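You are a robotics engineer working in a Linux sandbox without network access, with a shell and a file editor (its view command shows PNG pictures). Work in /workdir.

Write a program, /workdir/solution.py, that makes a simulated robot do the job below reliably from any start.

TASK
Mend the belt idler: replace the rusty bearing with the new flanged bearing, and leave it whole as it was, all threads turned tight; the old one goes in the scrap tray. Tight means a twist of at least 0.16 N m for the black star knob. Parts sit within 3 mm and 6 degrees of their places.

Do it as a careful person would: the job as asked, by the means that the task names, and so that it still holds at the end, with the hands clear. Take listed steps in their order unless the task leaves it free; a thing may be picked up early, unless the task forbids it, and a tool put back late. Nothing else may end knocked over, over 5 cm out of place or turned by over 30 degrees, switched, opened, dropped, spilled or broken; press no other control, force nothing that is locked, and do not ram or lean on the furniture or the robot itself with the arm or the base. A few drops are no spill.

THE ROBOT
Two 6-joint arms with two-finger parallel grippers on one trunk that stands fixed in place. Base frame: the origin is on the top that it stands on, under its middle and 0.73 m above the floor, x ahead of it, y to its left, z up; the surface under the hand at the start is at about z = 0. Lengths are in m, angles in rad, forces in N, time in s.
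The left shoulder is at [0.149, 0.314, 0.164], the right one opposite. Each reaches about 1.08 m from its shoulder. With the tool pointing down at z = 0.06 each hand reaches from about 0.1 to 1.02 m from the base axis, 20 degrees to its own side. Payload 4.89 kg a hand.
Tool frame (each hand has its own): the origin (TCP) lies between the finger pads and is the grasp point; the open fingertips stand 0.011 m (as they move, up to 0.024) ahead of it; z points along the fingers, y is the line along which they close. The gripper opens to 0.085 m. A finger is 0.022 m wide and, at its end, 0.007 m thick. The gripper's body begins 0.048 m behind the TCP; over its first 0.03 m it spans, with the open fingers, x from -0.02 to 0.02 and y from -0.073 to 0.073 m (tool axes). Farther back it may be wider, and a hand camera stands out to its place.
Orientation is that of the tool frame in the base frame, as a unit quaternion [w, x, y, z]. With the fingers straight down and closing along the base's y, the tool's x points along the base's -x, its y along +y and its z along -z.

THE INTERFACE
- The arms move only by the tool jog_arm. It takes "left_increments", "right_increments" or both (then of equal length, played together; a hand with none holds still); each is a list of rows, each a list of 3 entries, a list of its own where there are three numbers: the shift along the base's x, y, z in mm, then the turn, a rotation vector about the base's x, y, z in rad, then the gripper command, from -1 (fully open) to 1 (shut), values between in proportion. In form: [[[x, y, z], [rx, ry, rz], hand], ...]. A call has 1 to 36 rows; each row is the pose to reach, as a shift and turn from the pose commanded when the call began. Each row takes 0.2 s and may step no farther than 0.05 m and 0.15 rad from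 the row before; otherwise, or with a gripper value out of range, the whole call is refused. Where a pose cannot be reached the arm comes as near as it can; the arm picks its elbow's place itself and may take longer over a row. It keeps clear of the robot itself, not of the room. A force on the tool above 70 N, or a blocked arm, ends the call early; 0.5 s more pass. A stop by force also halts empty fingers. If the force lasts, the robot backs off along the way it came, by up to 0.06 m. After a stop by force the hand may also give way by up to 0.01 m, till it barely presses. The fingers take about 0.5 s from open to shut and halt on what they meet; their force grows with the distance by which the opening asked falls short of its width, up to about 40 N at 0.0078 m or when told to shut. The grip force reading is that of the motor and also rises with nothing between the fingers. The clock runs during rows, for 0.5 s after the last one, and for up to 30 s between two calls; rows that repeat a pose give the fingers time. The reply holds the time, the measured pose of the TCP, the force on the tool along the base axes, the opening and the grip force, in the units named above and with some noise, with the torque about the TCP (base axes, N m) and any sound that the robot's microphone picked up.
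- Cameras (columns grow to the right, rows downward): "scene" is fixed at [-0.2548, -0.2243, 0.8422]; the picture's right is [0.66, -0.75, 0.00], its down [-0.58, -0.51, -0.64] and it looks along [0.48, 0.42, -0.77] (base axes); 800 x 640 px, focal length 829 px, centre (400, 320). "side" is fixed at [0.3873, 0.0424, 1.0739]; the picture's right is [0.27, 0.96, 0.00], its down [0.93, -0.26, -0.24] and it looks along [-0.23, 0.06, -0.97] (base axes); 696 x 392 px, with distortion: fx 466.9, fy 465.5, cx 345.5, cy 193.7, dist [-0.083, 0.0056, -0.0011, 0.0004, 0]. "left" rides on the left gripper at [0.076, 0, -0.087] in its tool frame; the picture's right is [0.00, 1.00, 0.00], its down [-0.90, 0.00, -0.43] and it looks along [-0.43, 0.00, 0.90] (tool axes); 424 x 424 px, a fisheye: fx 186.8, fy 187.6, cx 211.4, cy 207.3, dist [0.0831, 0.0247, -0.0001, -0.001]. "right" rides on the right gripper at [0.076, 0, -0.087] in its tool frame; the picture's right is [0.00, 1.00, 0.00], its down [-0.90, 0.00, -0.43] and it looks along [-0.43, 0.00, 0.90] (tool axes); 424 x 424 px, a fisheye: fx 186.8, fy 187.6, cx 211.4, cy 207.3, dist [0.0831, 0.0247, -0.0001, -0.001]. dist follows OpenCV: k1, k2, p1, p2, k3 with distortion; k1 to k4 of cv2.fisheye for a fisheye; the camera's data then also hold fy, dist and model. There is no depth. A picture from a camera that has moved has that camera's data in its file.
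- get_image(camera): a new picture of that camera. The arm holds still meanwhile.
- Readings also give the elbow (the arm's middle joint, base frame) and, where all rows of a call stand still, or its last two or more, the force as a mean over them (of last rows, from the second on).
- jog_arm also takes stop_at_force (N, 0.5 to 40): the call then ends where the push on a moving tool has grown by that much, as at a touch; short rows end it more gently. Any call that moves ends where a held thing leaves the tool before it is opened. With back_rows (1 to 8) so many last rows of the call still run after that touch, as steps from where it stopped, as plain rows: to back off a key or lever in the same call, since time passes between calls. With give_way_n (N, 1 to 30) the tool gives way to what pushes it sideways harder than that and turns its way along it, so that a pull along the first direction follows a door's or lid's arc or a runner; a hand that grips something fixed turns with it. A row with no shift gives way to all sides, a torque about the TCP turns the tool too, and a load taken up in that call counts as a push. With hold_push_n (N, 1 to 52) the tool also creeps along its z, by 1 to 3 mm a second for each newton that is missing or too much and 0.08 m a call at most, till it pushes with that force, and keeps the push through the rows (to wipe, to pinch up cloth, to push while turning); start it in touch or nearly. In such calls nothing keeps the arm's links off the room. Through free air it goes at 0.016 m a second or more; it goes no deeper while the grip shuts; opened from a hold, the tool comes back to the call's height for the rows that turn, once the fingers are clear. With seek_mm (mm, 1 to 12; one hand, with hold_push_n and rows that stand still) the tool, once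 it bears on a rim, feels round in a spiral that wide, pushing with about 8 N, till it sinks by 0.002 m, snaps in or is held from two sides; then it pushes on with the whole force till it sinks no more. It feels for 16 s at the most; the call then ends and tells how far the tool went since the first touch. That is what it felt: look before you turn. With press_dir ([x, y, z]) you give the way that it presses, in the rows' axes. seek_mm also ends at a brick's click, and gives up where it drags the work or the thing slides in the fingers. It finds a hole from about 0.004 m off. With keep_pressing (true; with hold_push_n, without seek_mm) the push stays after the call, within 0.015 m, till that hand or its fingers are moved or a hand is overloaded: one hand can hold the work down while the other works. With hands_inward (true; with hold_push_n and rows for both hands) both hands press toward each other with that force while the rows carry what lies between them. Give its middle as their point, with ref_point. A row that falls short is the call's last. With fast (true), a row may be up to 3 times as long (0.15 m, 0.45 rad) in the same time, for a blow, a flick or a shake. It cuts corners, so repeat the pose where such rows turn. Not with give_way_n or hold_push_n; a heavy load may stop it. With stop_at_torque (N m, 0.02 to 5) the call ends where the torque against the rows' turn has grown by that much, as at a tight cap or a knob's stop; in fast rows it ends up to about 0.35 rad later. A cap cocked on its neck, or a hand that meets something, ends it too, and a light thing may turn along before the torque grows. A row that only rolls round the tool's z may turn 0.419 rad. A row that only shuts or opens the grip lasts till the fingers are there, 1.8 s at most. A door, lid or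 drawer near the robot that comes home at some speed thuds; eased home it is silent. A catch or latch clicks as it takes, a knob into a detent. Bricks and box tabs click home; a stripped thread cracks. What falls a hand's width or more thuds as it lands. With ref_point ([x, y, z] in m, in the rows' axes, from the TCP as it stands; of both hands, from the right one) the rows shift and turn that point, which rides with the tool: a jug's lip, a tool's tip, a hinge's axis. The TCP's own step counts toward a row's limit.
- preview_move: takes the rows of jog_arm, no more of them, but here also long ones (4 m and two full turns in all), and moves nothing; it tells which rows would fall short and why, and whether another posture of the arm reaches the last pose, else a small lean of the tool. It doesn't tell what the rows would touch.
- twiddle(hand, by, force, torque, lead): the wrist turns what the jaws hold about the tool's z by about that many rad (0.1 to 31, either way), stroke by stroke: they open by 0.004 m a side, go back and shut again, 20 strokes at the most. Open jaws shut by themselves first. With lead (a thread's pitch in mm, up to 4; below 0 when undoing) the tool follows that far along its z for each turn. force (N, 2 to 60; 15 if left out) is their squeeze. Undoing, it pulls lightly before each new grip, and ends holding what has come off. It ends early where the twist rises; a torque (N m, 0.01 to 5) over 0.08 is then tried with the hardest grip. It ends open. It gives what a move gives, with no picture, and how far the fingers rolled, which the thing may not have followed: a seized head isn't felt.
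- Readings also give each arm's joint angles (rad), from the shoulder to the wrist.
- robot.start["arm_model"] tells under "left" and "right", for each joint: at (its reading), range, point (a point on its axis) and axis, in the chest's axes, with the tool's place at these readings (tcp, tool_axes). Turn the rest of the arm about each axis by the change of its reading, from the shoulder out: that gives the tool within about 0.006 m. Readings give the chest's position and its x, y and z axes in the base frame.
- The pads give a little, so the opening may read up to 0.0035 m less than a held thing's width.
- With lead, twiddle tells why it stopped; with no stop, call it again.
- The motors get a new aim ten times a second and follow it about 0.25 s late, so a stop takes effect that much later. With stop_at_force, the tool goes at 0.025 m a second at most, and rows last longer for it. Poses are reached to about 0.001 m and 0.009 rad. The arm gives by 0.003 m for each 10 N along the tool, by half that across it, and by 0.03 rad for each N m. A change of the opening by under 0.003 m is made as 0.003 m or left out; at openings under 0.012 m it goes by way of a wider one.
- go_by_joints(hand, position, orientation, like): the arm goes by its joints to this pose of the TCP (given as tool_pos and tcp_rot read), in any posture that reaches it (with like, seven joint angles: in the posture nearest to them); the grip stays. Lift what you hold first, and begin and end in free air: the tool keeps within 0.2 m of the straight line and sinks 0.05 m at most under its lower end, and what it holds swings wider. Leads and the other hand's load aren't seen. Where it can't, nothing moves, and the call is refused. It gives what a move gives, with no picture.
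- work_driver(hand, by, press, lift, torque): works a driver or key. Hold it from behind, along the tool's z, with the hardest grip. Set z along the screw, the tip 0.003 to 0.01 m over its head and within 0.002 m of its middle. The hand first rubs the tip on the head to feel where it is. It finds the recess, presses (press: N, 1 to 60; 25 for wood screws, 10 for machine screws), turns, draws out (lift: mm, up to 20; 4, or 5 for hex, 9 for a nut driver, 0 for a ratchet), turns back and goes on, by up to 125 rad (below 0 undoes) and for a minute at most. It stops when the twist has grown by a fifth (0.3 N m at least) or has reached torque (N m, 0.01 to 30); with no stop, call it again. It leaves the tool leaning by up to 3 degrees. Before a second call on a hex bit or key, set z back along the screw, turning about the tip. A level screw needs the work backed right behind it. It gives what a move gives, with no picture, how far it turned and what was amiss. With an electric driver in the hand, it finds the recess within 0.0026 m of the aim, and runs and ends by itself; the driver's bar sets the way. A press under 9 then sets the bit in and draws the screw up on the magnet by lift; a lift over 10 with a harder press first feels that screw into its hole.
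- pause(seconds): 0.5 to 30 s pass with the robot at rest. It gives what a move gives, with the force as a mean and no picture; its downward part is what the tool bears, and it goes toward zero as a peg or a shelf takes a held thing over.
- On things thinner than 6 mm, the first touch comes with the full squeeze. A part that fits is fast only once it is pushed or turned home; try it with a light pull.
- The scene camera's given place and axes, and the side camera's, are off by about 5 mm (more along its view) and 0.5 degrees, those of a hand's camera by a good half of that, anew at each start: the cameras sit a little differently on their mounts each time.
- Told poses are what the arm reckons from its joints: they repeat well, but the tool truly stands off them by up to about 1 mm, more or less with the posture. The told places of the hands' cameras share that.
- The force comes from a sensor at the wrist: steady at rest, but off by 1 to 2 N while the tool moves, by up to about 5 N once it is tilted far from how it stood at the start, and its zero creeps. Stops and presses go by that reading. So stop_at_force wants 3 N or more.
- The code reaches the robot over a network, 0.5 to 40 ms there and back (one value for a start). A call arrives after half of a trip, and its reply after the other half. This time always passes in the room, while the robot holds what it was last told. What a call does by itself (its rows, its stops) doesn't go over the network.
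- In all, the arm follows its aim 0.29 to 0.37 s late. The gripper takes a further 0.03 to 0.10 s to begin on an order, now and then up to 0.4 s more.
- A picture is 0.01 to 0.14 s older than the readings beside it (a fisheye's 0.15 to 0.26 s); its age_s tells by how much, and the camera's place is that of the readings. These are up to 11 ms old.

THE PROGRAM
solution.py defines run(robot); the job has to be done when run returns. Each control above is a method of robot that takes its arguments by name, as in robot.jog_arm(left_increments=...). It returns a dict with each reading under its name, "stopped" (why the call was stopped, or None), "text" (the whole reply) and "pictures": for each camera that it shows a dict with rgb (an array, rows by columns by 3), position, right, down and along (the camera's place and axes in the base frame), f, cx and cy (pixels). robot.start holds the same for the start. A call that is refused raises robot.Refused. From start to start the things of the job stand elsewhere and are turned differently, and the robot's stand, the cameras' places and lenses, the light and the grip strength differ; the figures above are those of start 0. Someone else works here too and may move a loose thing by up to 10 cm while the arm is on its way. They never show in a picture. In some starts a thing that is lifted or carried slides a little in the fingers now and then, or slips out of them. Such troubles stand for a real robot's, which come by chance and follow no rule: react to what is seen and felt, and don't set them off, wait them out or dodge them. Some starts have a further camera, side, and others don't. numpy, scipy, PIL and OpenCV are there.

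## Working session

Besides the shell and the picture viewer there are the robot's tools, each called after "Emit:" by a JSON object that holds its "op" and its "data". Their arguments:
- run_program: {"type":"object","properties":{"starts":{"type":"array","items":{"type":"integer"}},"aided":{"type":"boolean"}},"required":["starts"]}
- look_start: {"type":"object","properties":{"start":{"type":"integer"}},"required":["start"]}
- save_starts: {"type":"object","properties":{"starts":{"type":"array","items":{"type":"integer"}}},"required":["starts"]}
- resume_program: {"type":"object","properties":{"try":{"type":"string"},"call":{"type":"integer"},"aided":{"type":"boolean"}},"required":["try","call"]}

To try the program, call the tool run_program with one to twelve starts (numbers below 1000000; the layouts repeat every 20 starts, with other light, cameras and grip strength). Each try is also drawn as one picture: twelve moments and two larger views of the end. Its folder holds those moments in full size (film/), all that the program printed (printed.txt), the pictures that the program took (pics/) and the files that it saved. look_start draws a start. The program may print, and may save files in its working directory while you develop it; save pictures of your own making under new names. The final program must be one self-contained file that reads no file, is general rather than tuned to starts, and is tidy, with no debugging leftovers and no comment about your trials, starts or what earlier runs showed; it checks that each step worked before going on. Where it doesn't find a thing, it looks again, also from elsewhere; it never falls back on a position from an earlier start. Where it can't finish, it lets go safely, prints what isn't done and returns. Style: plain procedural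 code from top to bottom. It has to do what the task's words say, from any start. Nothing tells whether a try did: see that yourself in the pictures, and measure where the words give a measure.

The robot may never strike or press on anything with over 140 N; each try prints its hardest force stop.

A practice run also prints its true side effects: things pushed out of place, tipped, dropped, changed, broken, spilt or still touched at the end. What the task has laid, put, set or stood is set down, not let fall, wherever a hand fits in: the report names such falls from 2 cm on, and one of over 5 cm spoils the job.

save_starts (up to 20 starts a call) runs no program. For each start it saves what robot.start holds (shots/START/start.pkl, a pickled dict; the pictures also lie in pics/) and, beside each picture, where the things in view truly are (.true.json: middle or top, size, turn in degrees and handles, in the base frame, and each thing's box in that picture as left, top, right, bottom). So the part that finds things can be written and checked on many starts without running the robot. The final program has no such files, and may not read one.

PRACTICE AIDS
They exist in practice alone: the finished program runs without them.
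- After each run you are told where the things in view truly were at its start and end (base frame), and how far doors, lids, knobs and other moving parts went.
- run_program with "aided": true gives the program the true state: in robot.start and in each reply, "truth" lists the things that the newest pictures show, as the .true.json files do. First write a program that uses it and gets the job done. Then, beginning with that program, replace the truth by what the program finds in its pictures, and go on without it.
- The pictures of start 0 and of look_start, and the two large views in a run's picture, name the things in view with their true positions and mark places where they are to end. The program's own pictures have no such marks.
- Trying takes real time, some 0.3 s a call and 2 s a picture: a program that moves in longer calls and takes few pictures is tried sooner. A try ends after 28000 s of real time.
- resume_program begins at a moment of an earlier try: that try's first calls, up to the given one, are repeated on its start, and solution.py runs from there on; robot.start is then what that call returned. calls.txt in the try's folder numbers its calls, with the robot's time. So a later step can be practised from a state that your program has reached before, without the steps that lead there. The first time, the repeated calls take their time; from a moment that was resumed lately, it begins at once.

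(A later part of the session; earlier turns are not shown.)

View /workdir/tmp/s.png

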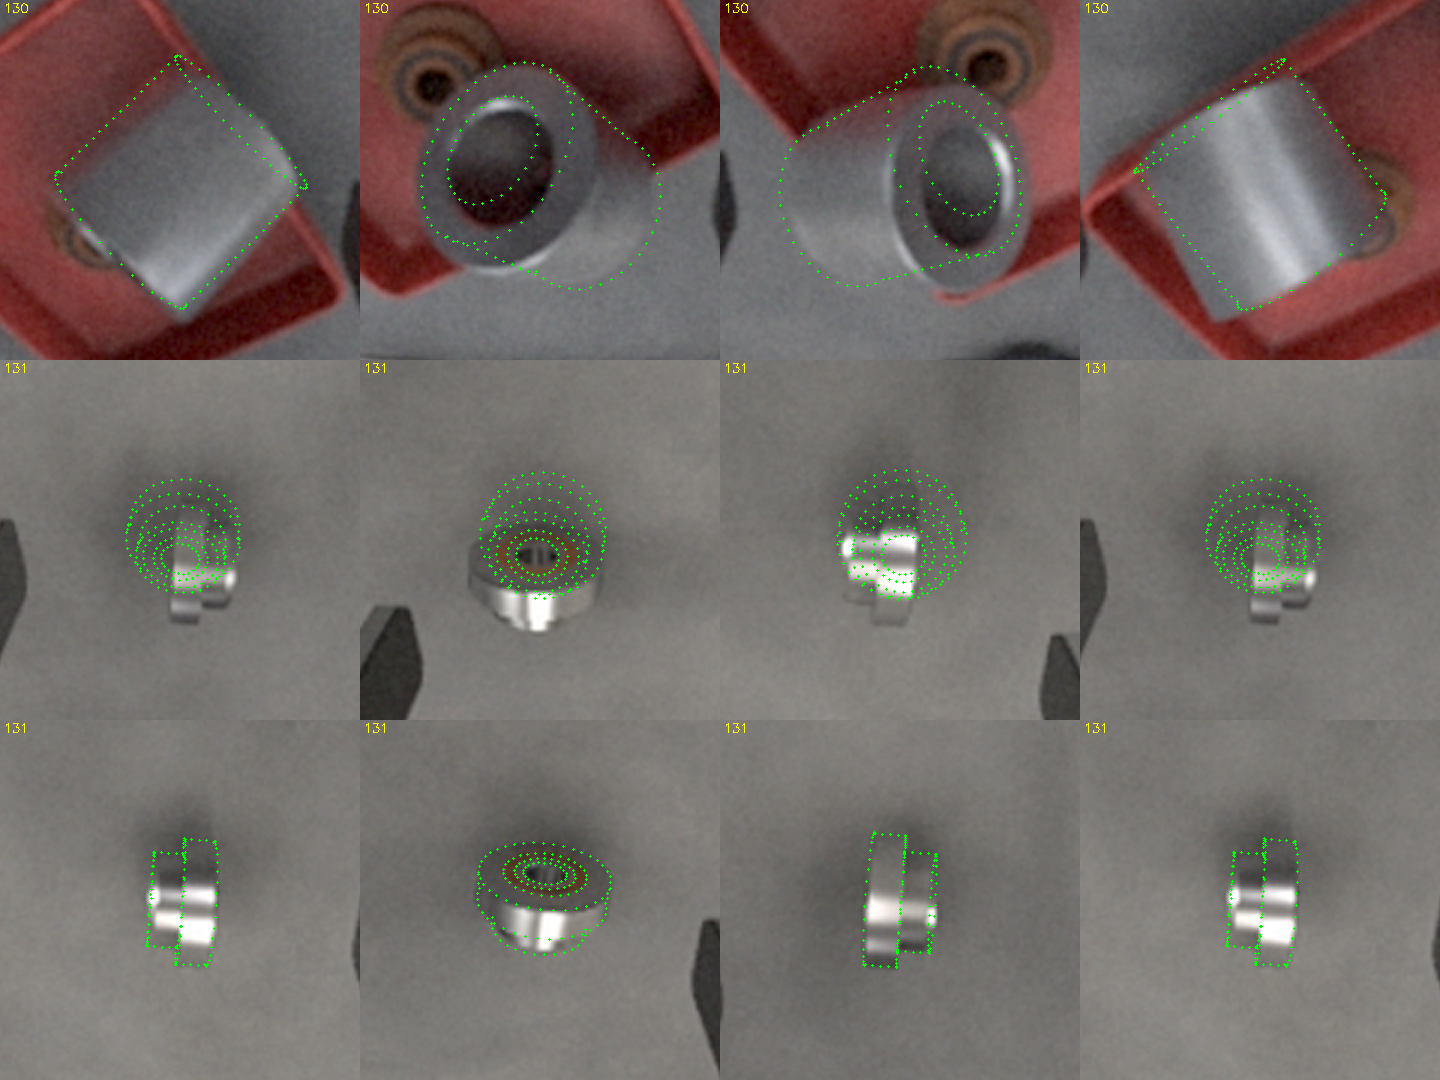

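```bash
cd /workdir && ls && cat build.sh && wc -l parts/*.py && cat parts/a_head.py parts/b_see.py
```

```text
__pycache__
build.sh
dev_solution.py
dev_stress.py
devlib.py
final.py
old1
old2
parts
pics
prog.py
runs
shots
solution.py
start0
tmp
wrap.py
#!/bin/bash
# dev build: prog.py with DEV lines; final.py without
cd /workdir; cat parts/[a-z]_*.py > prog.py; grep -v '# DEV$' prog.py | cat -s > /dev/null
python - <<'P'
import re
s=''.join(l for l in open('/workdir/prog.py') if not l.rstrip().endswith('# DEV'))
s=re.sub(r'\n{4,}','\n\n\n',s)
s=re.sub(r'([^\n])\n\n(# -----)',r'\1\n\n\n\2',s)
open('/workdir/final.py','w').write(s)
P
python -c "import prog, final" && (python -m pyflakes final.py 2>/dev/null; wc -l final.py)
   90 parts/a_head.py
  196 parts/b_see.py
  196 parts/c_find.py
  154 parts/d_move.py
  493 parts/e_job.py
 1129 total
"""Mend the belt idler: strip the axle, scrap the rusty bearing, build it up again with the new one.

The right arm does the work and sees with its own camera; the left arm stands aside.
A hand pose is (x, y, z, yaw, lean): the fingers point down, turned by yaw about the vertical and
leant so that the camera comes over them. A part's place is its middle, the heading (turn) towards
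which its axis is tipped, and how far it is tipped (tilt). Lengths are in m, angles in rad.
"""
from types import SimpleNamespace

import cv2
import numpy as np
from scipy.optimize import least_squares
from scipy.spatial.transform import Rotation

PI = np.pi
UP = np.array([0.0, 0.0, 1.0])
AXLE_TIP = 0.130        # height of the axle's threaded end
PITCH = 1.25            # mm, of the knob's thread
TIGHT = 0.35            # N m, well over the 0.16 asked for
LEAN = 0.52             # lets the palm pass the axle on the way to the lowest seat
TRAVEL = 0.20           # hand height at which a carried part clears the idler
LOW = 0.11              # below this height the hand sinks only by feel
JAWS = 0.085            # the fingers' widest opening
PLAY = 0.016            # how much wider than a part the fingers open round it
PLATE = 0.022           # height of the plate that bears the axle
SHOULDER = np.array([0.06, -0.42, 0.164])
ARM = (0.425, 0.392)    # lengths of the upper arm and the forearm
STRETCH = 0.77          # the farthest from the shoulder to the wrist that leaves the elbow well bent
ROBOT_FEET = [((0.0, 0.0), 0.05), ((0.06, -0.42), 0.08), ((0.06, 0.42), 0.08)]
TRAY = (0.150, 0.120, 0.030)
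TRAY_FLOOR = 0.004
LEAFLET = (0.160, 0.420, 0.265)     # how far its face leans back, its width and its height
YAWS = np.arange(-7, 15) * PI / 12
SURVEY = [(0.33, 0.0, 0.36, 0.0, 0.0), (0.24, -0.02, 0.33, PI / 2, 0.0), (0.24, 0.02, 0.33, -PI / 2, 0.0)]
SURVEY_SHIFTS = [(0.0, 0.0), (0.08, -0.12), (0.02, 0.12)]
CELL = 0.002
TABLE = np.dstack([*np.meshgrid(CELL * np.arange(-60, 320), CELL * np.arange(-260, 220)),
                   np.zeros((480, 380))])


def make_part(name, solids, rings, bands, tilts=(0,), seat=0.0, hold=0.0, lean=0.0, lobes=0.0):
    """A turned part, measured up from its foot. solids: (radius, low, high) of its cylinders;
    rings: radii of the edges on its faces; bands: (colour, radius, height) of its tell-tale colours;
    tilts: those in degrees at which it can rest; seat: height of its foot on the axle;
    hold, lean: height of the TCP and lean of the hand that grips it; lobes: depth of a star's six."""
    height = solids[-1][2]
    solids = np.array(solids) - [0, height / 2, height / 2]
    radius, low, high = max(solids, key=lambda solid: solid[0])
    return SimpleNamespace(
        name=name, solids=solids, rings=rings, height=height, width=2 * radius, span=2 * (radius + lobes),
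        bands=[(colour, reach, z - height / 2) for colour, reach, z in bands], tilts=np.radians(tilts),
        seat=seat + height / 2, hold=hold - height / 2, waist=(low + high) / 2, lean=lean, lobes=lobes)


HUB_UP = [(0.021, 0.0, 0.010), (0.0158, 0.010, 0.020)]
HUB_DOWN = [(0.0158, 0.0, 0.010), (0.021, 0.010, 0.020)]
SEAL = [0.0068, 0.0096, 0.0133]
ORANGE = [("warm", 0.0115, 0.0), ("warm", 0.0115, 0.020)]
KNOB = make_part("star knob", [(0.0085, 0.0, 0.007), (0.015, 0.009, 0.023)], [0.004],
                 [("warm", 0.0062, 0.0), ("warm", 0.0085, 0.004), ("black", 0.002, 0.023)],
                 (0, 55, 90, 180), seat=0.1205, hold=0.029, lobes=0.0014)
COLLAR = make_part("thrust collar", [(0.0144, 0.0, 0.012)], [0.0066],
                   [("blue", 0.0105, 0.0), ("blue", 0.0144, 0.006), ("blue", 0.0105, 0.012)],
                   (0, 90), seat=0.108, hold=0.026)
UPPER = make_part("upper bearing", HUB_DOWN, SEAL, ORANGE, (0, 55, 90, 180), seat=0.088, hold=0.0335)
DRUM = make_part("drum", [(0.028, 0.0, 0.050)], [0.0168],
                 [("grey", 0.023, 0.0), ("grey", 0.028, 0.025), ("grey", 0.023, 0.050)],
                 (0, 90), seat=0.048, hold=0.044)
SPACER = make_part("spacer", [(0.009, 0.0, 0.030)], [0.0065],
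                   [("warm", 0.008, 0.0), ("warm", 0.009, 0.015), ("warm", 0.008, 0.030)],
                   (0, 90), seat=0.058, hold=0.032)
RUSTY = make_part("rusty bearing", HUB_UP, SEAL,
                  [("warm", 0.017, 0.0), ("warm", 0.021, 0.005), ("warm", 0.0145, 0.020)],
                  (0, 90, 125, 180), seat=0.038, hold=0.0255, lean=LEAN)
NEW = make_part("new bearing", HUB_UP, SEAL, ORANGE, (0, 90, 125, 180), seat=0.038, hold=0.0262, lean=LEAN)
HOLE = make_part("knob's hole", [(0.004, 0.0, 0.0001)], [], [("black", 0.002, 0.0001)], seat=0.1434)
IDLER = make_part("idler", [(0.028, 0.048, 0.098), (0.021, 0.098, 0.108), (0.0144, 0.108, 0.120),
                            (0.0155, 0.1295, 0.1435)], [0.004], [("black", 0.002, 0.1435)])
STRIP = (KNOB, COLLAR, UPPER, DRUM, SPACER, RUSTY)
BUILD = (NEW, SPACER, DRUM, UPPER, COLLAR, KNOB)
PARTS = {part.name: part for part in STRIP + BUILD}


class Setback(Exception):
    """A step went wrong in a way that another try may mend."""


class GiveUp(Exception):
    """The job cannot be carried further."""

# ---------------------------------------------------------------- pictures

def project(view, points):
    """Pixels of base-frame points in a fisheye view."""
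    x, y, z = np.tensordot(view.axes, points - view.eye, (1, -1))
    off_axis = np.hypot(x, y) + 1e-9
    angle = np.arctan2(off_axis, z)
    power = angle * angle
    k1, k2, k3, k4 = view.dist
    scale = angle * (1 + power * (k1 + power * (k2 + power * (k3 + power * k4)))) / off_axis
    return np.stack([view.cx + view.fx * x * scale, view.cy + view.fy * y * scale], -1)


def sample(layer, pixels):
    """Values of a picture layer at the given pixels; zero outside it."""
    pixels = pixels.astype(np.float32)
    return cv2.remap(layer, pixels[..., 0], pixels[..., 1], cv2.INTER_LINEAR)


def mounted(view, mount):
    """The view with the camera shifted and turned on its mount, in its own axes."""
    moved = SimpleNamespace(**vars(view))
    moved.eye = view.eye + mount[:3] @ view.axes
    moved.axes = Rotation.from_rotvec(mount[3:]).as_matrix().T @ view.axes
    return moved


def middle_of(layer):
    """The stretch of a picture ahead of the fingers, which the table mostly fills."""
    rows, columns = layer.shape[:2]
    return layer[rows // 8:rows // 2, columns // 4:3 * columns // 4]


def make_view(picture, white):
    """A picture made ready for matching: colour layers and a double-angle edge field."""
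    rgb = cv2.GaussianBlur(picture["rgb"].astype(np.float32) / white, (0, 0), 0.6)
    fine = cv2.resize(rgb, None, fx=2, fy=2, interpolation=cv2.INTER_CUBIC)
    slope = cv2.Sobel(fine, cv2.CV_32F, 1, 0) + 1j * cv2.Sobel(fine, cv2.CV_32F, 0, 1)
    edge = (slope ** 2).sum(axis=2)
    strength = np.sqrt(np.abs(edge))
    edge /= strength * (strength + 4 * np.median(strength)) + 1e-6
    red, green, blue = cv2.split(rgb)
    warm = (red - blue) / (red + blue + 20)
    table = np.median(middle_of(green))
    scarlet = (warm > 0.2) & (green - blue < 0.18 * (red - blue))
    tints = {"warm": np.clip(warm / 0.2, 0, 1) * (green - blue > 0.18 * (red - blue)),
             "red": np.where(scarlet, 1, -1 * (green > 0.6 * table)),
             "white": np.where(np.minimum(red, blue) > 1.4 * table, 1, -1 * (green > 0.6 * table)),
             "blue": np.clip(-warm / 0.3, 0, 1),
             "grey": np.clip(1.5 - np.abs(warm) / 0.1, 0, 1),
             "black": np.clip(2.5 - 2.5 * green / (cv2.blur(green, (15, 15)) + 2), 0, 1)}
    return SimpleNamespace(
        eye=np.array(picture["position"]),
        axes=np.array([picture["right"], picture["down"], picture["along"]]),
        fx=picture["f"], fy=picture["fy"], cx=picture["cx"], cy=picture["cy"],
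        dist=[float(k) for k in picture["dist"]],
        edges=np.dstack([edge.real, edge.imag]).astype(np.float32),
        tints={name: layer.astype(np.float32) for name, layer in tints.items()})


def softened(view):
    """The view with its edges spread out, for a search in wide steps."""
    soft = SimpleNamespace(**vars(view))
    soft.edges = cv2.GaussianBlur(view.edges, (0, 0), 2.0)
    return soft


def white_of(picture):
    """The camera's colour cast, taken from the grey table."""
    rgb = middle_of(picture["rgb"]).reshape(-1, 3) + 1.0
    return np.median(rgb / rgb.mean(axis=1, keepdims=True), axis=0).astype(np.float32)


# ---------------------------------------------------------------- matching a part to pictures

def level(turn):
    """The level unit vectors with these headings."""
    return np.stack([np.cos(turn), np.sin(turn), np.zeros_like(turn, float)], -1)


def square(half, step):
    """A level grid of shifts round the origin."""
    side = np.arange(-half, half + step / 2, step)
    x, y = np.meshgrid(side, side)
    return np.stack([x.ravel(), y.ravel(), np.zeros(x.size)], -1)


def make_place(middle, turn=0.0, tilt=0.0, score=0.0):
    """Where and how a thing lies, and how well the pictures bear that out."""
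    return SimpleNamespace(middle=np.array(middle, float), turn=float(turn), tilt=float(tilt), score=float(score))


def rest_height(part, tilt):
    """How far a part's middle is over its lowest point."""
    return max(radius * abs(np.sin(tilt)) - z * np.cos(tilt) for radius, *ends in part.solids for z in ends)


def in_sight(part, points, sight):
    """Which points of a part are not hidden by the part itself from this direction."""
    seen = np.ones(len(points), bool)
    nearest = -points[:, :2] @ sight[:2] / (sight[:2] @ sight[:2] + 1e-9)
    for radius, low, high in part.solids:
        enter, leave = np.sort((np.array([[low], [high]]) - points[:, 2]) / (sight[2] + 1e-9), axis=0)
        way = np.clip(nearest, np.maximum(enter, 0.001), leave)
        miss = np.linalg.norm(points[:, :2] + way[:, None] * sight[:2], axis=1)
        seen &= (leave < 0.001) | (miss > radius - 0.0003)
    return seen


def outline(part, sight):
    """Points on the edges of a part that are seen from this direction, and their tangents."""
    points, tangents = [], []
    circles = [(radius, np.sign(sight[2]) * part.height / 2) for radius in part.rings if abs(sight[2]) > 0.3]
    circles += [(radius, z) for radius, *ends in part.solids for z in ends]
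    for radius, z in circles:
        angle = np.linspace(0, 2 * PI, int(16 + 1000 * radius), endpoint=False) + [[0.0], [0.01]]
        reach = radius - part.lobes * (2 * radius == part.width) * np.cos(6 * angle)
        rim = reach[..., None] * level(angle) + z * UP
        points.append(rim[0])
        tangents.append(rim[1] - rim[0])
    across = level(np.arctan2(sight[1], sight[0]) + PI / 2)
    for radius, low, high in part.solids:
        for z in np.linspace(low, high, int((high - low) * np.hypot(*sight[:2]) / 0.003) + 2)[1:-1]:
            points.append([z * UP + radius * across, z * UP - radius * across])
            tangents.append([UP, UP])
    points, tangents = np.vstack(points), np.vstack(tangents)
    seen = in_sight(part, points, sight)
    return points[seen], tangents[seen] / np.linalg.norm(tangents[seen], axis=1, keepdims=True)


def edge_fit(view, middles, points, tangents):
    """How well the picture's edges follow an outline that is set on each of some nearby middles.
    Support that is all of one slant, as from a straight edge nearby, counts for little."""
    middle = middles.mean(axis=0)
    run = project(view, middle + points + 0.001 * tangents) - project(view, middle + points)
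    slants, shares = np.exp(2j * np.arctan2(run[:, 1], run[:, 0])), np.hypot(*run.T) / np.hypot(*run.T).sum()
    edges = sample(view.edges, 2 * project(view, middles[:, None] + points) + 0.5)
    support = -(edges[..., 0] * slants.real + edges[..., 1] * slants.imag) * shares
    return support.sum(axis=1) - abs(support @ (slants - slants @ shares))


def match(view, part, middles, turn=0.0, tilt=0.0):
    """How well the picture shows the part's edges and colours at each of some nearby middles."""
    axes = Rotation.from_euler("ZY", [turn, tilt]).as_matrix().T
    sight = axes @ (view.eye - middles.mean(axis=0))
    sight /= np.linalg.norm(sight)
    points, tangents = outline(part, sight)
    spokes = level(np.arange(12) * PI / 6)
    tinted, shown = 0.0, 1e-9
    for colour, radius, z in part.bands:
        band = radius * spokes + z * UP
        facing = np.sign(z) * sight[2] if 2 * abs(z) > part.height - 1e-6 else spokes @ sight
        weights = np.maximum(facing, 0) ** 2 * in_sight(part, band, sight)
        tinted += sample(view.tints[colour], project(view, middles[:, None] + band @ axes)) @ weights
        shown += weights.sum()
    lacking = min(shown / 3, 1) * np.maximum(1 - tinted / shown / 0.7, 0)
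    return edge_fit(view, middles, points @ axes, tangents @ axes) * (1 - 0.7 * lacking)


def best_of(views, part, middles, turns, tilt=0.0):
    """The place among these middles and turns that the views bear out best."""
    places = []
    for turn in turns:
        scores = np.mean([match(view, part, middles, turn, tilt) for view in views], axis=0)
        places.append(make_place(middles[scores.argmax()], turn, tilt, scores.max()))
    return max(places, key=lambda place: place.score)


def fit_upright(view, part, middle, half):
    """The best place for a standing part within half of the middle given."""
    spread = np.linspace(-1, 1, 5) if part.lobes else np.zeros(1)
    rough = best_of([view], part, middle + square(half, 0.0008), 0.42 * spread)
    return best_of([view], part, rough.middle + square(0.001, 0.000125), rough.turn + 0.1 * spread)


def fit_on_axle(view, part, axle):
    """The best place for a part that is threaded on the axle."""
    middles = axle + np.outer(np.arange(part.seat - 0.003, AXLE_TIP + part.height / 2, 0.00025), UP)
    return best_of([view], part, middles, np.arange(12) * PI / 36 if part.lobes else [0.0])


def solve_mount(views, holes):
    """The camera's true seat on its mount and the axle's place, from the knob's hole as seen
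    from several sides; also the worst misfit in pixels."""
    pixels = [project(view, hole) for view, hole in zip(views, holes)]

    def misfit(guess):
        hole = np.array([guess[6], guess[7], holes[0][2]])
        errors = [project(mounted(view, guess[:6]), hole) - pixel for view, pixel in zip(views, pixels)]
        return np.concatenate([np.ravel(errors) / 0.3, guess[:3] / 0.003, guess[3:6] / 0.005])

    start = np.concatenate([np.full(6, 1e-3), np.mean(holes, axis=0)[:2]])
    best = least_squares(misfit, start, loss="soft_l1", f_scale=2.0, x_scale=0.001, jac="3-point")
    return best.x[:6], best.x[6:], 0.3 * np.abs(best.fun[:-6]).max()
```

```bash
cd /workdir && cat parts/c_find.py parts/d_move.py
```

```text
# ---------------------------------------------------------------- searching the table in pictures

def plan_of(views, colour, z):
    """A colour's mean over the views, laid out on the table's grid as if it lay at height z."""
    return np.mean([sample(view.tints[colour], project(view, TABLE + z * UP)) for view in views], axis=0)


def find_boxes(plan, boxes, turns):
    """The place where a pattern of boxes (offset, length, width, weight) fits a plan best."""
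    reach = int(max(np.hypot(length, width) for _, length, width, _ in boxes) / CELL / 2) + 6
    x, y = CELL * np.array(np.meshgrid(*[np.arange(-reach, reach + 1)] * 2))
    places = []
    for turn in turns:
        along, across = x * np.cos(turn) + y * np.sin(turn), y * np.cos(turn) - x * np.sin(turn)
        kernel = sum(weight * CELL ** 2 / (length * width)
                     * ((abs(along - offset) < length / 2) & (abs(across) < width / 2))
                     for offset, length, width, weight in boxes)
        scores = cv2.filter2D(plan, -1, kernel, borderType=cv2.BORDER_CONSTANT)
        places.append(make_place(TABLE.reshape(-1, 3)[scores.argmax()], turn, score=scores.max()))
    return max(places, key=lambda place: place.score)


def find_tray(views):
    """The place of the red tray."""
    plan = plan_of(views, "red", TRAY[2] / 2)
    return find_boxes(plan, [(0.0, TRAY[0], TRAY[1], 1.0)], np.arange(0, PI, PI / 36))


def find_leaflet(views):
    """The middle of the white leaflet's lower edge, and the heading in which its face leans back."""
    boxes = [(0.006, 0.012, LEAFLET[1], 0.5), (-0.006, 0.012, LEAFLET[1], -0.5)]
    return find_boxes(plan_of(views, "white", 0.0), boxes, np.arange(-PI / 2, PI / 2, PI / 72))


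def find_standing(views, part):
    """The place anywhere on the table where two of the views best show the part standing."""
    middles = TABLE + part.height / 2 * UP
    plans = np.zeros((len(views), *TABLE.shape[:2]), np.float32)
    for view, plan in zip(views, plans):
        for row, column in np.ndindex(plan.shape[0] // 20, plan.shape[1] // 20):
            tile = np.s_[20 * row:20 * row + 20, 20 * column:20 * column + 20]
            sight = middles[tile][10, 10] - view.eye
            if sight @ view.axes[2] > 0.5 * np.linalg.norm(sight):
                plan[tile] = match(view, part, middles[tile].reshape(-1, 3)).reshape(20, 20)
        plan[:] = cv2.dilate(plan, np.ones((3, 3)))
    scores = cv2.blur(np.sort(plans, axis=0)[-2:].mean(axis=0), (3, 3))
    return make_place(middles.reshape(-1, 3)[scores.argmax()], score=scores.max())


def plate_half_width(along):
    """Half the width of the idler's tapering plate, this far along it from the axle."""
    return 0.032 - np.maximum(along, 0) / 15


def plate_heading(views, axle):
    """The heading in which the idler's plate runs out from the axle."""
    along, side = (grid.reshape(-1, 1) for grid in np.meshgrid(np.arange(0.04, 0.145, 0.005), [-1, 1]))
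    middles = axle + PLATE * UP + square(0.004, 0.001)

    def score(turn):
        points = along * level(turn) + side * plate_half_width(along) * level(turn + PI / 2)
        return sum(edge_fit(view, middles, points, level(turn)).max() for view in views)

    return max(np.arange(0, 2 * PI, PI / 90), key=score)


def refine(cell, views, part, place):
    """A rough place of a loose part made exact; near another thing the part may be propped on it."""
    propped = may_be_propped(cell, part, place)
    rises = (0, -1, 1, -2, 2) if propped else (0,)
    tips = (0, -50, 50) if propped and 0 < place.tilt < PI else (0,)
    for step in (0.002, 0.002, 0.002, 0.001, 0.0004):
        middles = place.middle + step * np.vstack([square(2, 1) + rise * UP for rise in rises])
        middles[:, 2] = np.maximum(middles[:, 2], rest_height(part, place.tilt))
        place = best_of(views, part, middles, place.turn + step * np.arange(-100, 101, 50), place.tilt)
        place = max((best_of(views, part, middles, [place.turn], place.tilt + step * tip) for tip in tips),
                    key=lambda other: other.score)
    # A hub that points up has faint edges, steel on steel, which cost it some of its score.
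    place.score += 0.04 * (part.waist * np.cos(place.tilt) < -0.004)
    return place


def find_lying(cell, views, part, around, half, step):
    """The likeliest places, best first, of a part that lies any way up within half of a point."""
    soft_views, guesses = [softened(view) for view in views], []
    for tile in around * [1, 1, 0] + square(half - 5 * step, 10 * step):
        feet = tile + square(4.5 * step, step)
        feet[:, 2] = floor_under(cell, feet)
        feet = feet[is_open(cell, feet + 0.012 * UP)]
        for tilt in part.tilts if len(feet) else ():
            turns = np.arange(0, PI * len(part.solids), PI / 10) if 0 < tilt < PI else np.arange(3) * PI / 9
            guesses.append(best_of(soft_views, part, feet + rest_height(part, tilt) * UP, turns, tilt))
    places = [refine(cell, views, part, guess) for guess in sorted(guesses, key=lambda guess: -guess.score)[:12]]
    return sorted(places, key=lambda place: -place.score)


# ---------------------------------------------------------------- the room that the things take up

def local(points, place):
    """The coordinates of points along, across and over a place."""
    axes = np.array([level(place.turn), level(place.turn + PI / 2), UP])
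    return np.tensordot(axes, points - place.middle, (1, -1))


def distance(points, point):
    """The level distance of points from a point."""
    return np.linalg.norm(np.asarray(points)[..., :2] - np.asarray(point)[:2], axis=-1)


def on_axle(cell, point):
    """Whether a point is on the axle's line."""
    return distance(point, cell.axle.middle) < 0.015


def tray_margin(cell, points):
    """How far inside the tray's walls the points lie; below zero outside them."""
    x, y, _ = local(points, cell.tray)
    return np.minimum(TRAY[0] / 2 - abs(x), TRAY[1] / 2 - abs(y))


def floor_under(cell, points):
    """The height of what bears a part at these points: the table, the tray or the idler's plate."""
    x, y, _ = local(points, cell.axle)
    on_plate = (abs(x - 0.059) < 0.091) & (abs(y) < plate_half_width(x))
    return PLATE * on_plate + TRAY_FLOOR * (tray_margin(cell, points) > 0)


def clearance(cell, points, skip=()):
    """How far the points are at least from all known things but the parts given."""
    x, y, z = local(points, cell.axle)
    gaps = [np.maximum.reduce([abs(x - 0.06) - 0.08, abs(y) - 0.04, z - 0.01]),
            np.maximum.reduce([abs(x - 0.059) - 0.091, abs(y) - plate_half_width(x), z - PLATE]),
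            np.maximum(abs(tray_margin(cell, points)), z - TRAY[2])]
    if IDLER.name not in skip:
        gaps.append(np.maximum(np.hypot(x, y) - IDLER.span / 2, z - IDLER.height))
    for name, place in cell.places.items():
        if name not in skip and not on_axle(cell, place.middle):
            part = PARTS[name]
            radius = max(part.span, np.hypot(part.span, part.height) * np.sin(place.tilt)) / 2
            top = place.middle[2] + rest_height(part, PI - place.tilt)
            gaps.append(np.maximum(distance(points, place.middle) - radius, z - top))
    if cell.leaflet:
        x, y, z = local(points, cell.leaflet)
        back, width, height = LEAFLET
        gaps.append(np.maximum.reduce([(z * back - x * height) / np.hypot(back, height), x - 0.2,
                                       abs(y) - width / 2 - 0.01, z - height]))
    return np.min(gaps, axis=0)


def is_open(cell, points):
    """Which points are neither in a known thing, nor in the robot, nor already found empty."""
    taken = ROBOT_FEET + [(point, 0.02) for point in cell.ruled_out]
    return np.all([clearance(cell, points) > 0.003, *(distance(points, at) > radius for at, radius in taken)], axis=0)


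def may_be_propped(cell, part, place):
    """Whether a part lies so near to another thing that it may rest on it."""
    return clearance(cell, place.middle * [1, 1, 0], [part.name]) < np.hypot(part.span, part.height) / 2


def finger_reach(gap):
    """How far the fingertips stand ahead of the TCP at this gap."""
    return np.sqrt(0.0572 ** 2 - (gap / 2 - 0.0049) ** 2) - 0.032


def arm_joints(pose):
    """The places of the wrist's three joints, from the hand on, and of the elbow in a hand pose."""
    down = attitude(pose).apply(UP)
    wrist = pose[:3] - 0.242 * down
    x, y, _ = wrist - SHOULDER
    aside = level(np.arctan2(y, x) - np.arcsin(0.134 / max(np.hypot(x, y), 0.134)) - PI / 2)
    link = np.cross(aside, down)
    knuckle = wrist - 0.1 * link / np.linalg.norm(link)
    forearm = knuckle + 0.127 * aside
    span = np.linalg.norm(forearm - SHOULDER)
    bend = np.arccos(np.clip((ARM[0] ** 2 + span ** 2 - ARM[1] ** 2) / (2 * ARM[0] * span), -1, 1))
    elbow = SHOULDER + Rotation.from_rotvec(bend * aside).apply(forearm - SHOULDER) * ARM[0] / span
    return wrist, knuckle, forearm, elbow


def room(cell, pose, gap, skip=()):
    """The least clearance in a pose of the arm and the hand, taken as a set of balls, and of the
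    stretch that the fingers sweep as they shut on a part."""
    tip = finger_reach(gap)
    fingers = [(0, side * (gap / 2 + out), tip - back, radius) for side in (-1, 1) for out, back, radius in
               ((-0.003, 0.008, 0.011), (0.005, 0.008, 0.011), (0.007, 0.028, 0.013), (0.015, 0.05, 0.02))]
    body = [(0, 0, -0.075, 0.03), (0, 0, -0.11, 0.047), (0, 0, -0.17, 0.045), (0.08, 0, -0.1, 0.026),
            (0, 0.05, -0.07, 0.025), (0, -0.05, -0.07, 0.025)]
    balls = np.array(fingers + body)
    balls[:, :3] = pose[:3] + attitude(pose).apply(balls[:, :3])
    *wrist, elbow = arm_joints(pose)
    balls = np.vstack([balls, *([*joint, 0.07] for joint in wrist),
                       *([*point, 0.05] for point in np.linspace(wrist[-1], elbow, 5))])
    over_table = balls[len(fingers):, 2] - balls[len(fingers):, 3]
    return min((clearance(cell, balls[:, :3], skip) - balls[:, 3]).min(), over_table.min())

# ---------------------------------------------------------------- moving the hand

def attitude(pose):
    """The tool's orientation in a hand pose."""
    return Rotation.from_euler("ZY", [pose[3], PI + pose[4]])


def tool_turn(cell):
    """The right tool's orientation as last read."""
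    w, x, y, z = cell.reading["right_tcp_rot"]
    return Rotation.from_quat([x, y, z, w])


def hand_pose(cell):
    """The right hand's pose as last read; its yaw is counted on as the wrist winds."""
    axes = tool_turn(cell).as_matrix()
    joints = cell.reading["right_joint angles"]
    yaw = np.arctan2(-axes[0, 1], axes[1, 1])
    yaw += 2 * PI * round((joints[0] - joints[6] - yaw) / (2 * PI))
    return np.array([*cell.reading["right_tool_pos"], yaw, np.arcsin(axes[2, 0])])


def at_height(pose, z):
    """The same pose at another height."""
    return np.array([pose[0], pose[1], z, pose[3], pose[4]])


def between(start, end, step, turn):
    """Poses along the straight way to the end, no more than step and turn apart."""
    change = end - start
    count = int(np.ceil(max(np.linalg.norm(change[:3]) / step, np.linalg.norm(change[3:]) / turn, 1)))
    return [start + change * (n + 1) / count for n in range(count)]


def rows_for(cell, poses):
    """The rows that lead the right hand through these poses."""
    here, back, rows = hand_pose(cell), tool_turn(cell).inv(), []
    for pose in poses:
        turn = (attitude(pose) * back).as_rotvec()
        if turn[2] * (pose[3] - here[3]) < -1:      # more than half a turn: keep to the long way round
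            turn *= 1 - 2 * PI / np.linalg.norm(turn)
        rows.append([(1000 * (pose - here)[:3]).tolist(), turn.tolist(), cell.grip])
    return rows


def move(cell, pose, step=0.03, **options):
    """Take the hand straight to a pose; tell whether it got there unhindered."""
    poses = between(hand_pose(cell), np.array(pose, float), step, 0.1)
    poses += poses[-1:] * 2
    batch = 24 if np.linalg.norm((poses[-1] - poses[0])[3:]) > 2.8 else 36
    for first in range(0, len(poses), batch):
        rows = rows_for(cell, poses[first:first + batch])
        cell.reading = cell.robot.jog_arm(right_increments=rows, **options)
        if cell.reading["stopped"] or "out of reach" in cell.reading["text"]:
            return False
    return True


def feel_to(cell, pose, step=0.005, force=6):
    """Take the hand slowly to a pose; tell whether it got there without touching anything."""
    return move(cell, pose, step, stop_at_force=force)


def push(cell, force, shifts, turns):
    """Push straight down with a force while the hand makes these level shifts and turns."""
    rows = [[(1000 * shift).tolist(), [0, 0, float(turn)], cell.grip] for shift, turn in zip(shifts, turns)]
    cell.reading = cell.robot.jog_arm(right_increments=rows, hold_push_n=force, press_dir=[0, 0, -1])


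def set_jaws(cell, gap):
    """Open or shut the fingers to a gap."""
    cell.grip = float(np.clip(1 - 2 * gap / JAWS, -1, 1))
    cell.reading = cell.robot.jog_arm(right_increments=[[[0, 0, 0], [0, 0, 0], cell.grip]] * 2)


def look(cell):
    """A new view from the right hand."""
    picture = cell.robot.get_image(camera="right")["pictures"]["right"]
    if cell.white is None:
        cell.white = white_of(picture)
    return mounted(make_view(picture, cell.white), cell.mount)


def park_left_arm(cell):
    """Fold the left arm up and swing it back, so that even its shoulder leaves the work."""
    pivot = np.array(cell.robot.start["arm_model"]["left"]["point"][0])
    x, y, z = cell.reading["left_tool_pos"] - pivot
    corners = np.array([[np.hypot(x, y), np.arctan2(y, x), z], [0.28, np.arctan2(y, x), 0.68], [0.28, -2.0, 0.68]])
    for start, end in zip(corners, corners[1:]):
        way = [pivot + out * level(turn) + z * UP for out, turn, z in np.linspace(start, end, 26)[1:]]
        rows = [[(1000 * (point - cell.reading["left_tool_pos"])).tolist(), [0, 0, 0], -1] for point in way]
        cell.reading = cell.robot.jog_arm(left_increments=rows)
        if cell.reading["stopped"]:
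            raise GiveUp("the left arm cannot be put aside")


def route(cell, pose):
    """The corners of a way to a pose: up, across at a height that clears all things, and down."""
    here = hand_pose(cell)
    corners = []
    if distance(pose, here) > 0.015 or np.linalg.norm((pose - here)[3:]) > 0.05:
        for top in (TRAVEL, 0.27, 0.34):
            corners = [at_height(here, max(here[2], top)), at_height(pose, max(pose[2], top))]
            if cell.axle is None or min(room(cell, step, JAWS) for step in between(*corners, 0.02, 0.2)) > 0.015:
                break
    if pose[2] < LOW and (corners or here[2] > LOW):
        corners.append(at_height(pose, LOW))
    return corners + [pose]


def reachable(cell, pose):
    """Whether the arm can take the route to a pose, with some reach to spare round it."""
    corners = [hand_pose(cell), *route(cell, pose)]
    poses = [step for start, end in zip(corners, corners[1:]) for step in between(start, end, 0.2, 0.7)]
    poses += [pose + [*(0.008 * level(turn) - 0.006 * UP), 0, 0] for turn in np.arange(4) * PI / 2]
    if any(np.linalg.norm(arm_joints(step)[2] - SHOULDER) > STRETCH for step in poses if distance(step, pose) < 0.01):
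        return False
    return "fall short" not in cell.robot.preview_move(right_increments=rows_for(cell, poses))["text"]


def travel(cell, pose):
    """Take the route to a pose, feeling the way where it runs low."""
    for corner in route(cell, np.array(pose, float)):
        go = feel_to if corner[2] < LOW else move
        if np.abs(corner - hand_pose(cell)).max() > 0.002 and not go(cell, corner):
            note(cell, "held up"); print(cell.reading["text"].splitlines()[-1])  # DEV
            raise Setback("the hand was held up on its way")


def choose(cell, poses, gaps, skip=(), gains=0.0):
    """The index of the reachable, untried pose with the most gain and room and the least turn, or None."""
    rooms = np.array([room(cell, pose, gap, skip) for pose, gap in zip(poses, np.broadcast_to(gaps, len(poses)))])
    turns = abs(np.array(poses)[:, 3] - hand_pose(cell)[3])
    for index in np.argsort(0.002 * turns - np.minimum(rooms, 0.025) - gains * (rooms > 0)):
        tried = any(distance(pose, poses[index]) < 0.01 and abs(pose - poses[index]).max() < 0.3 for pose in cell.tried)
        if rooms[index] > -0.004 and not tried and reachable(cell, poses[index]):
            print("  choose", np.round(poses[index], 3).tolist(), round(rooms[index], 3))  # DEV
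            return index
    return None


def views_of(cell, point, yaws, heights):
    """Slanting views of a point from several sides, each from the lowest height that has room."""
    views = []
    for yaw in yaws if hand_pose(cell)[3] < np.mean(yaws) else yaws[::-1]:
        for z in heights:
            pose = np.array([*(point - 0.025 * level(yaw))[:2], z, yaw, 0.0])
            if room(cell, pose, JAWS) > 0.012 and reachable(cell, pose):
                travel(cell, pose)
                views.append(look(cell))
                break
    return views
```

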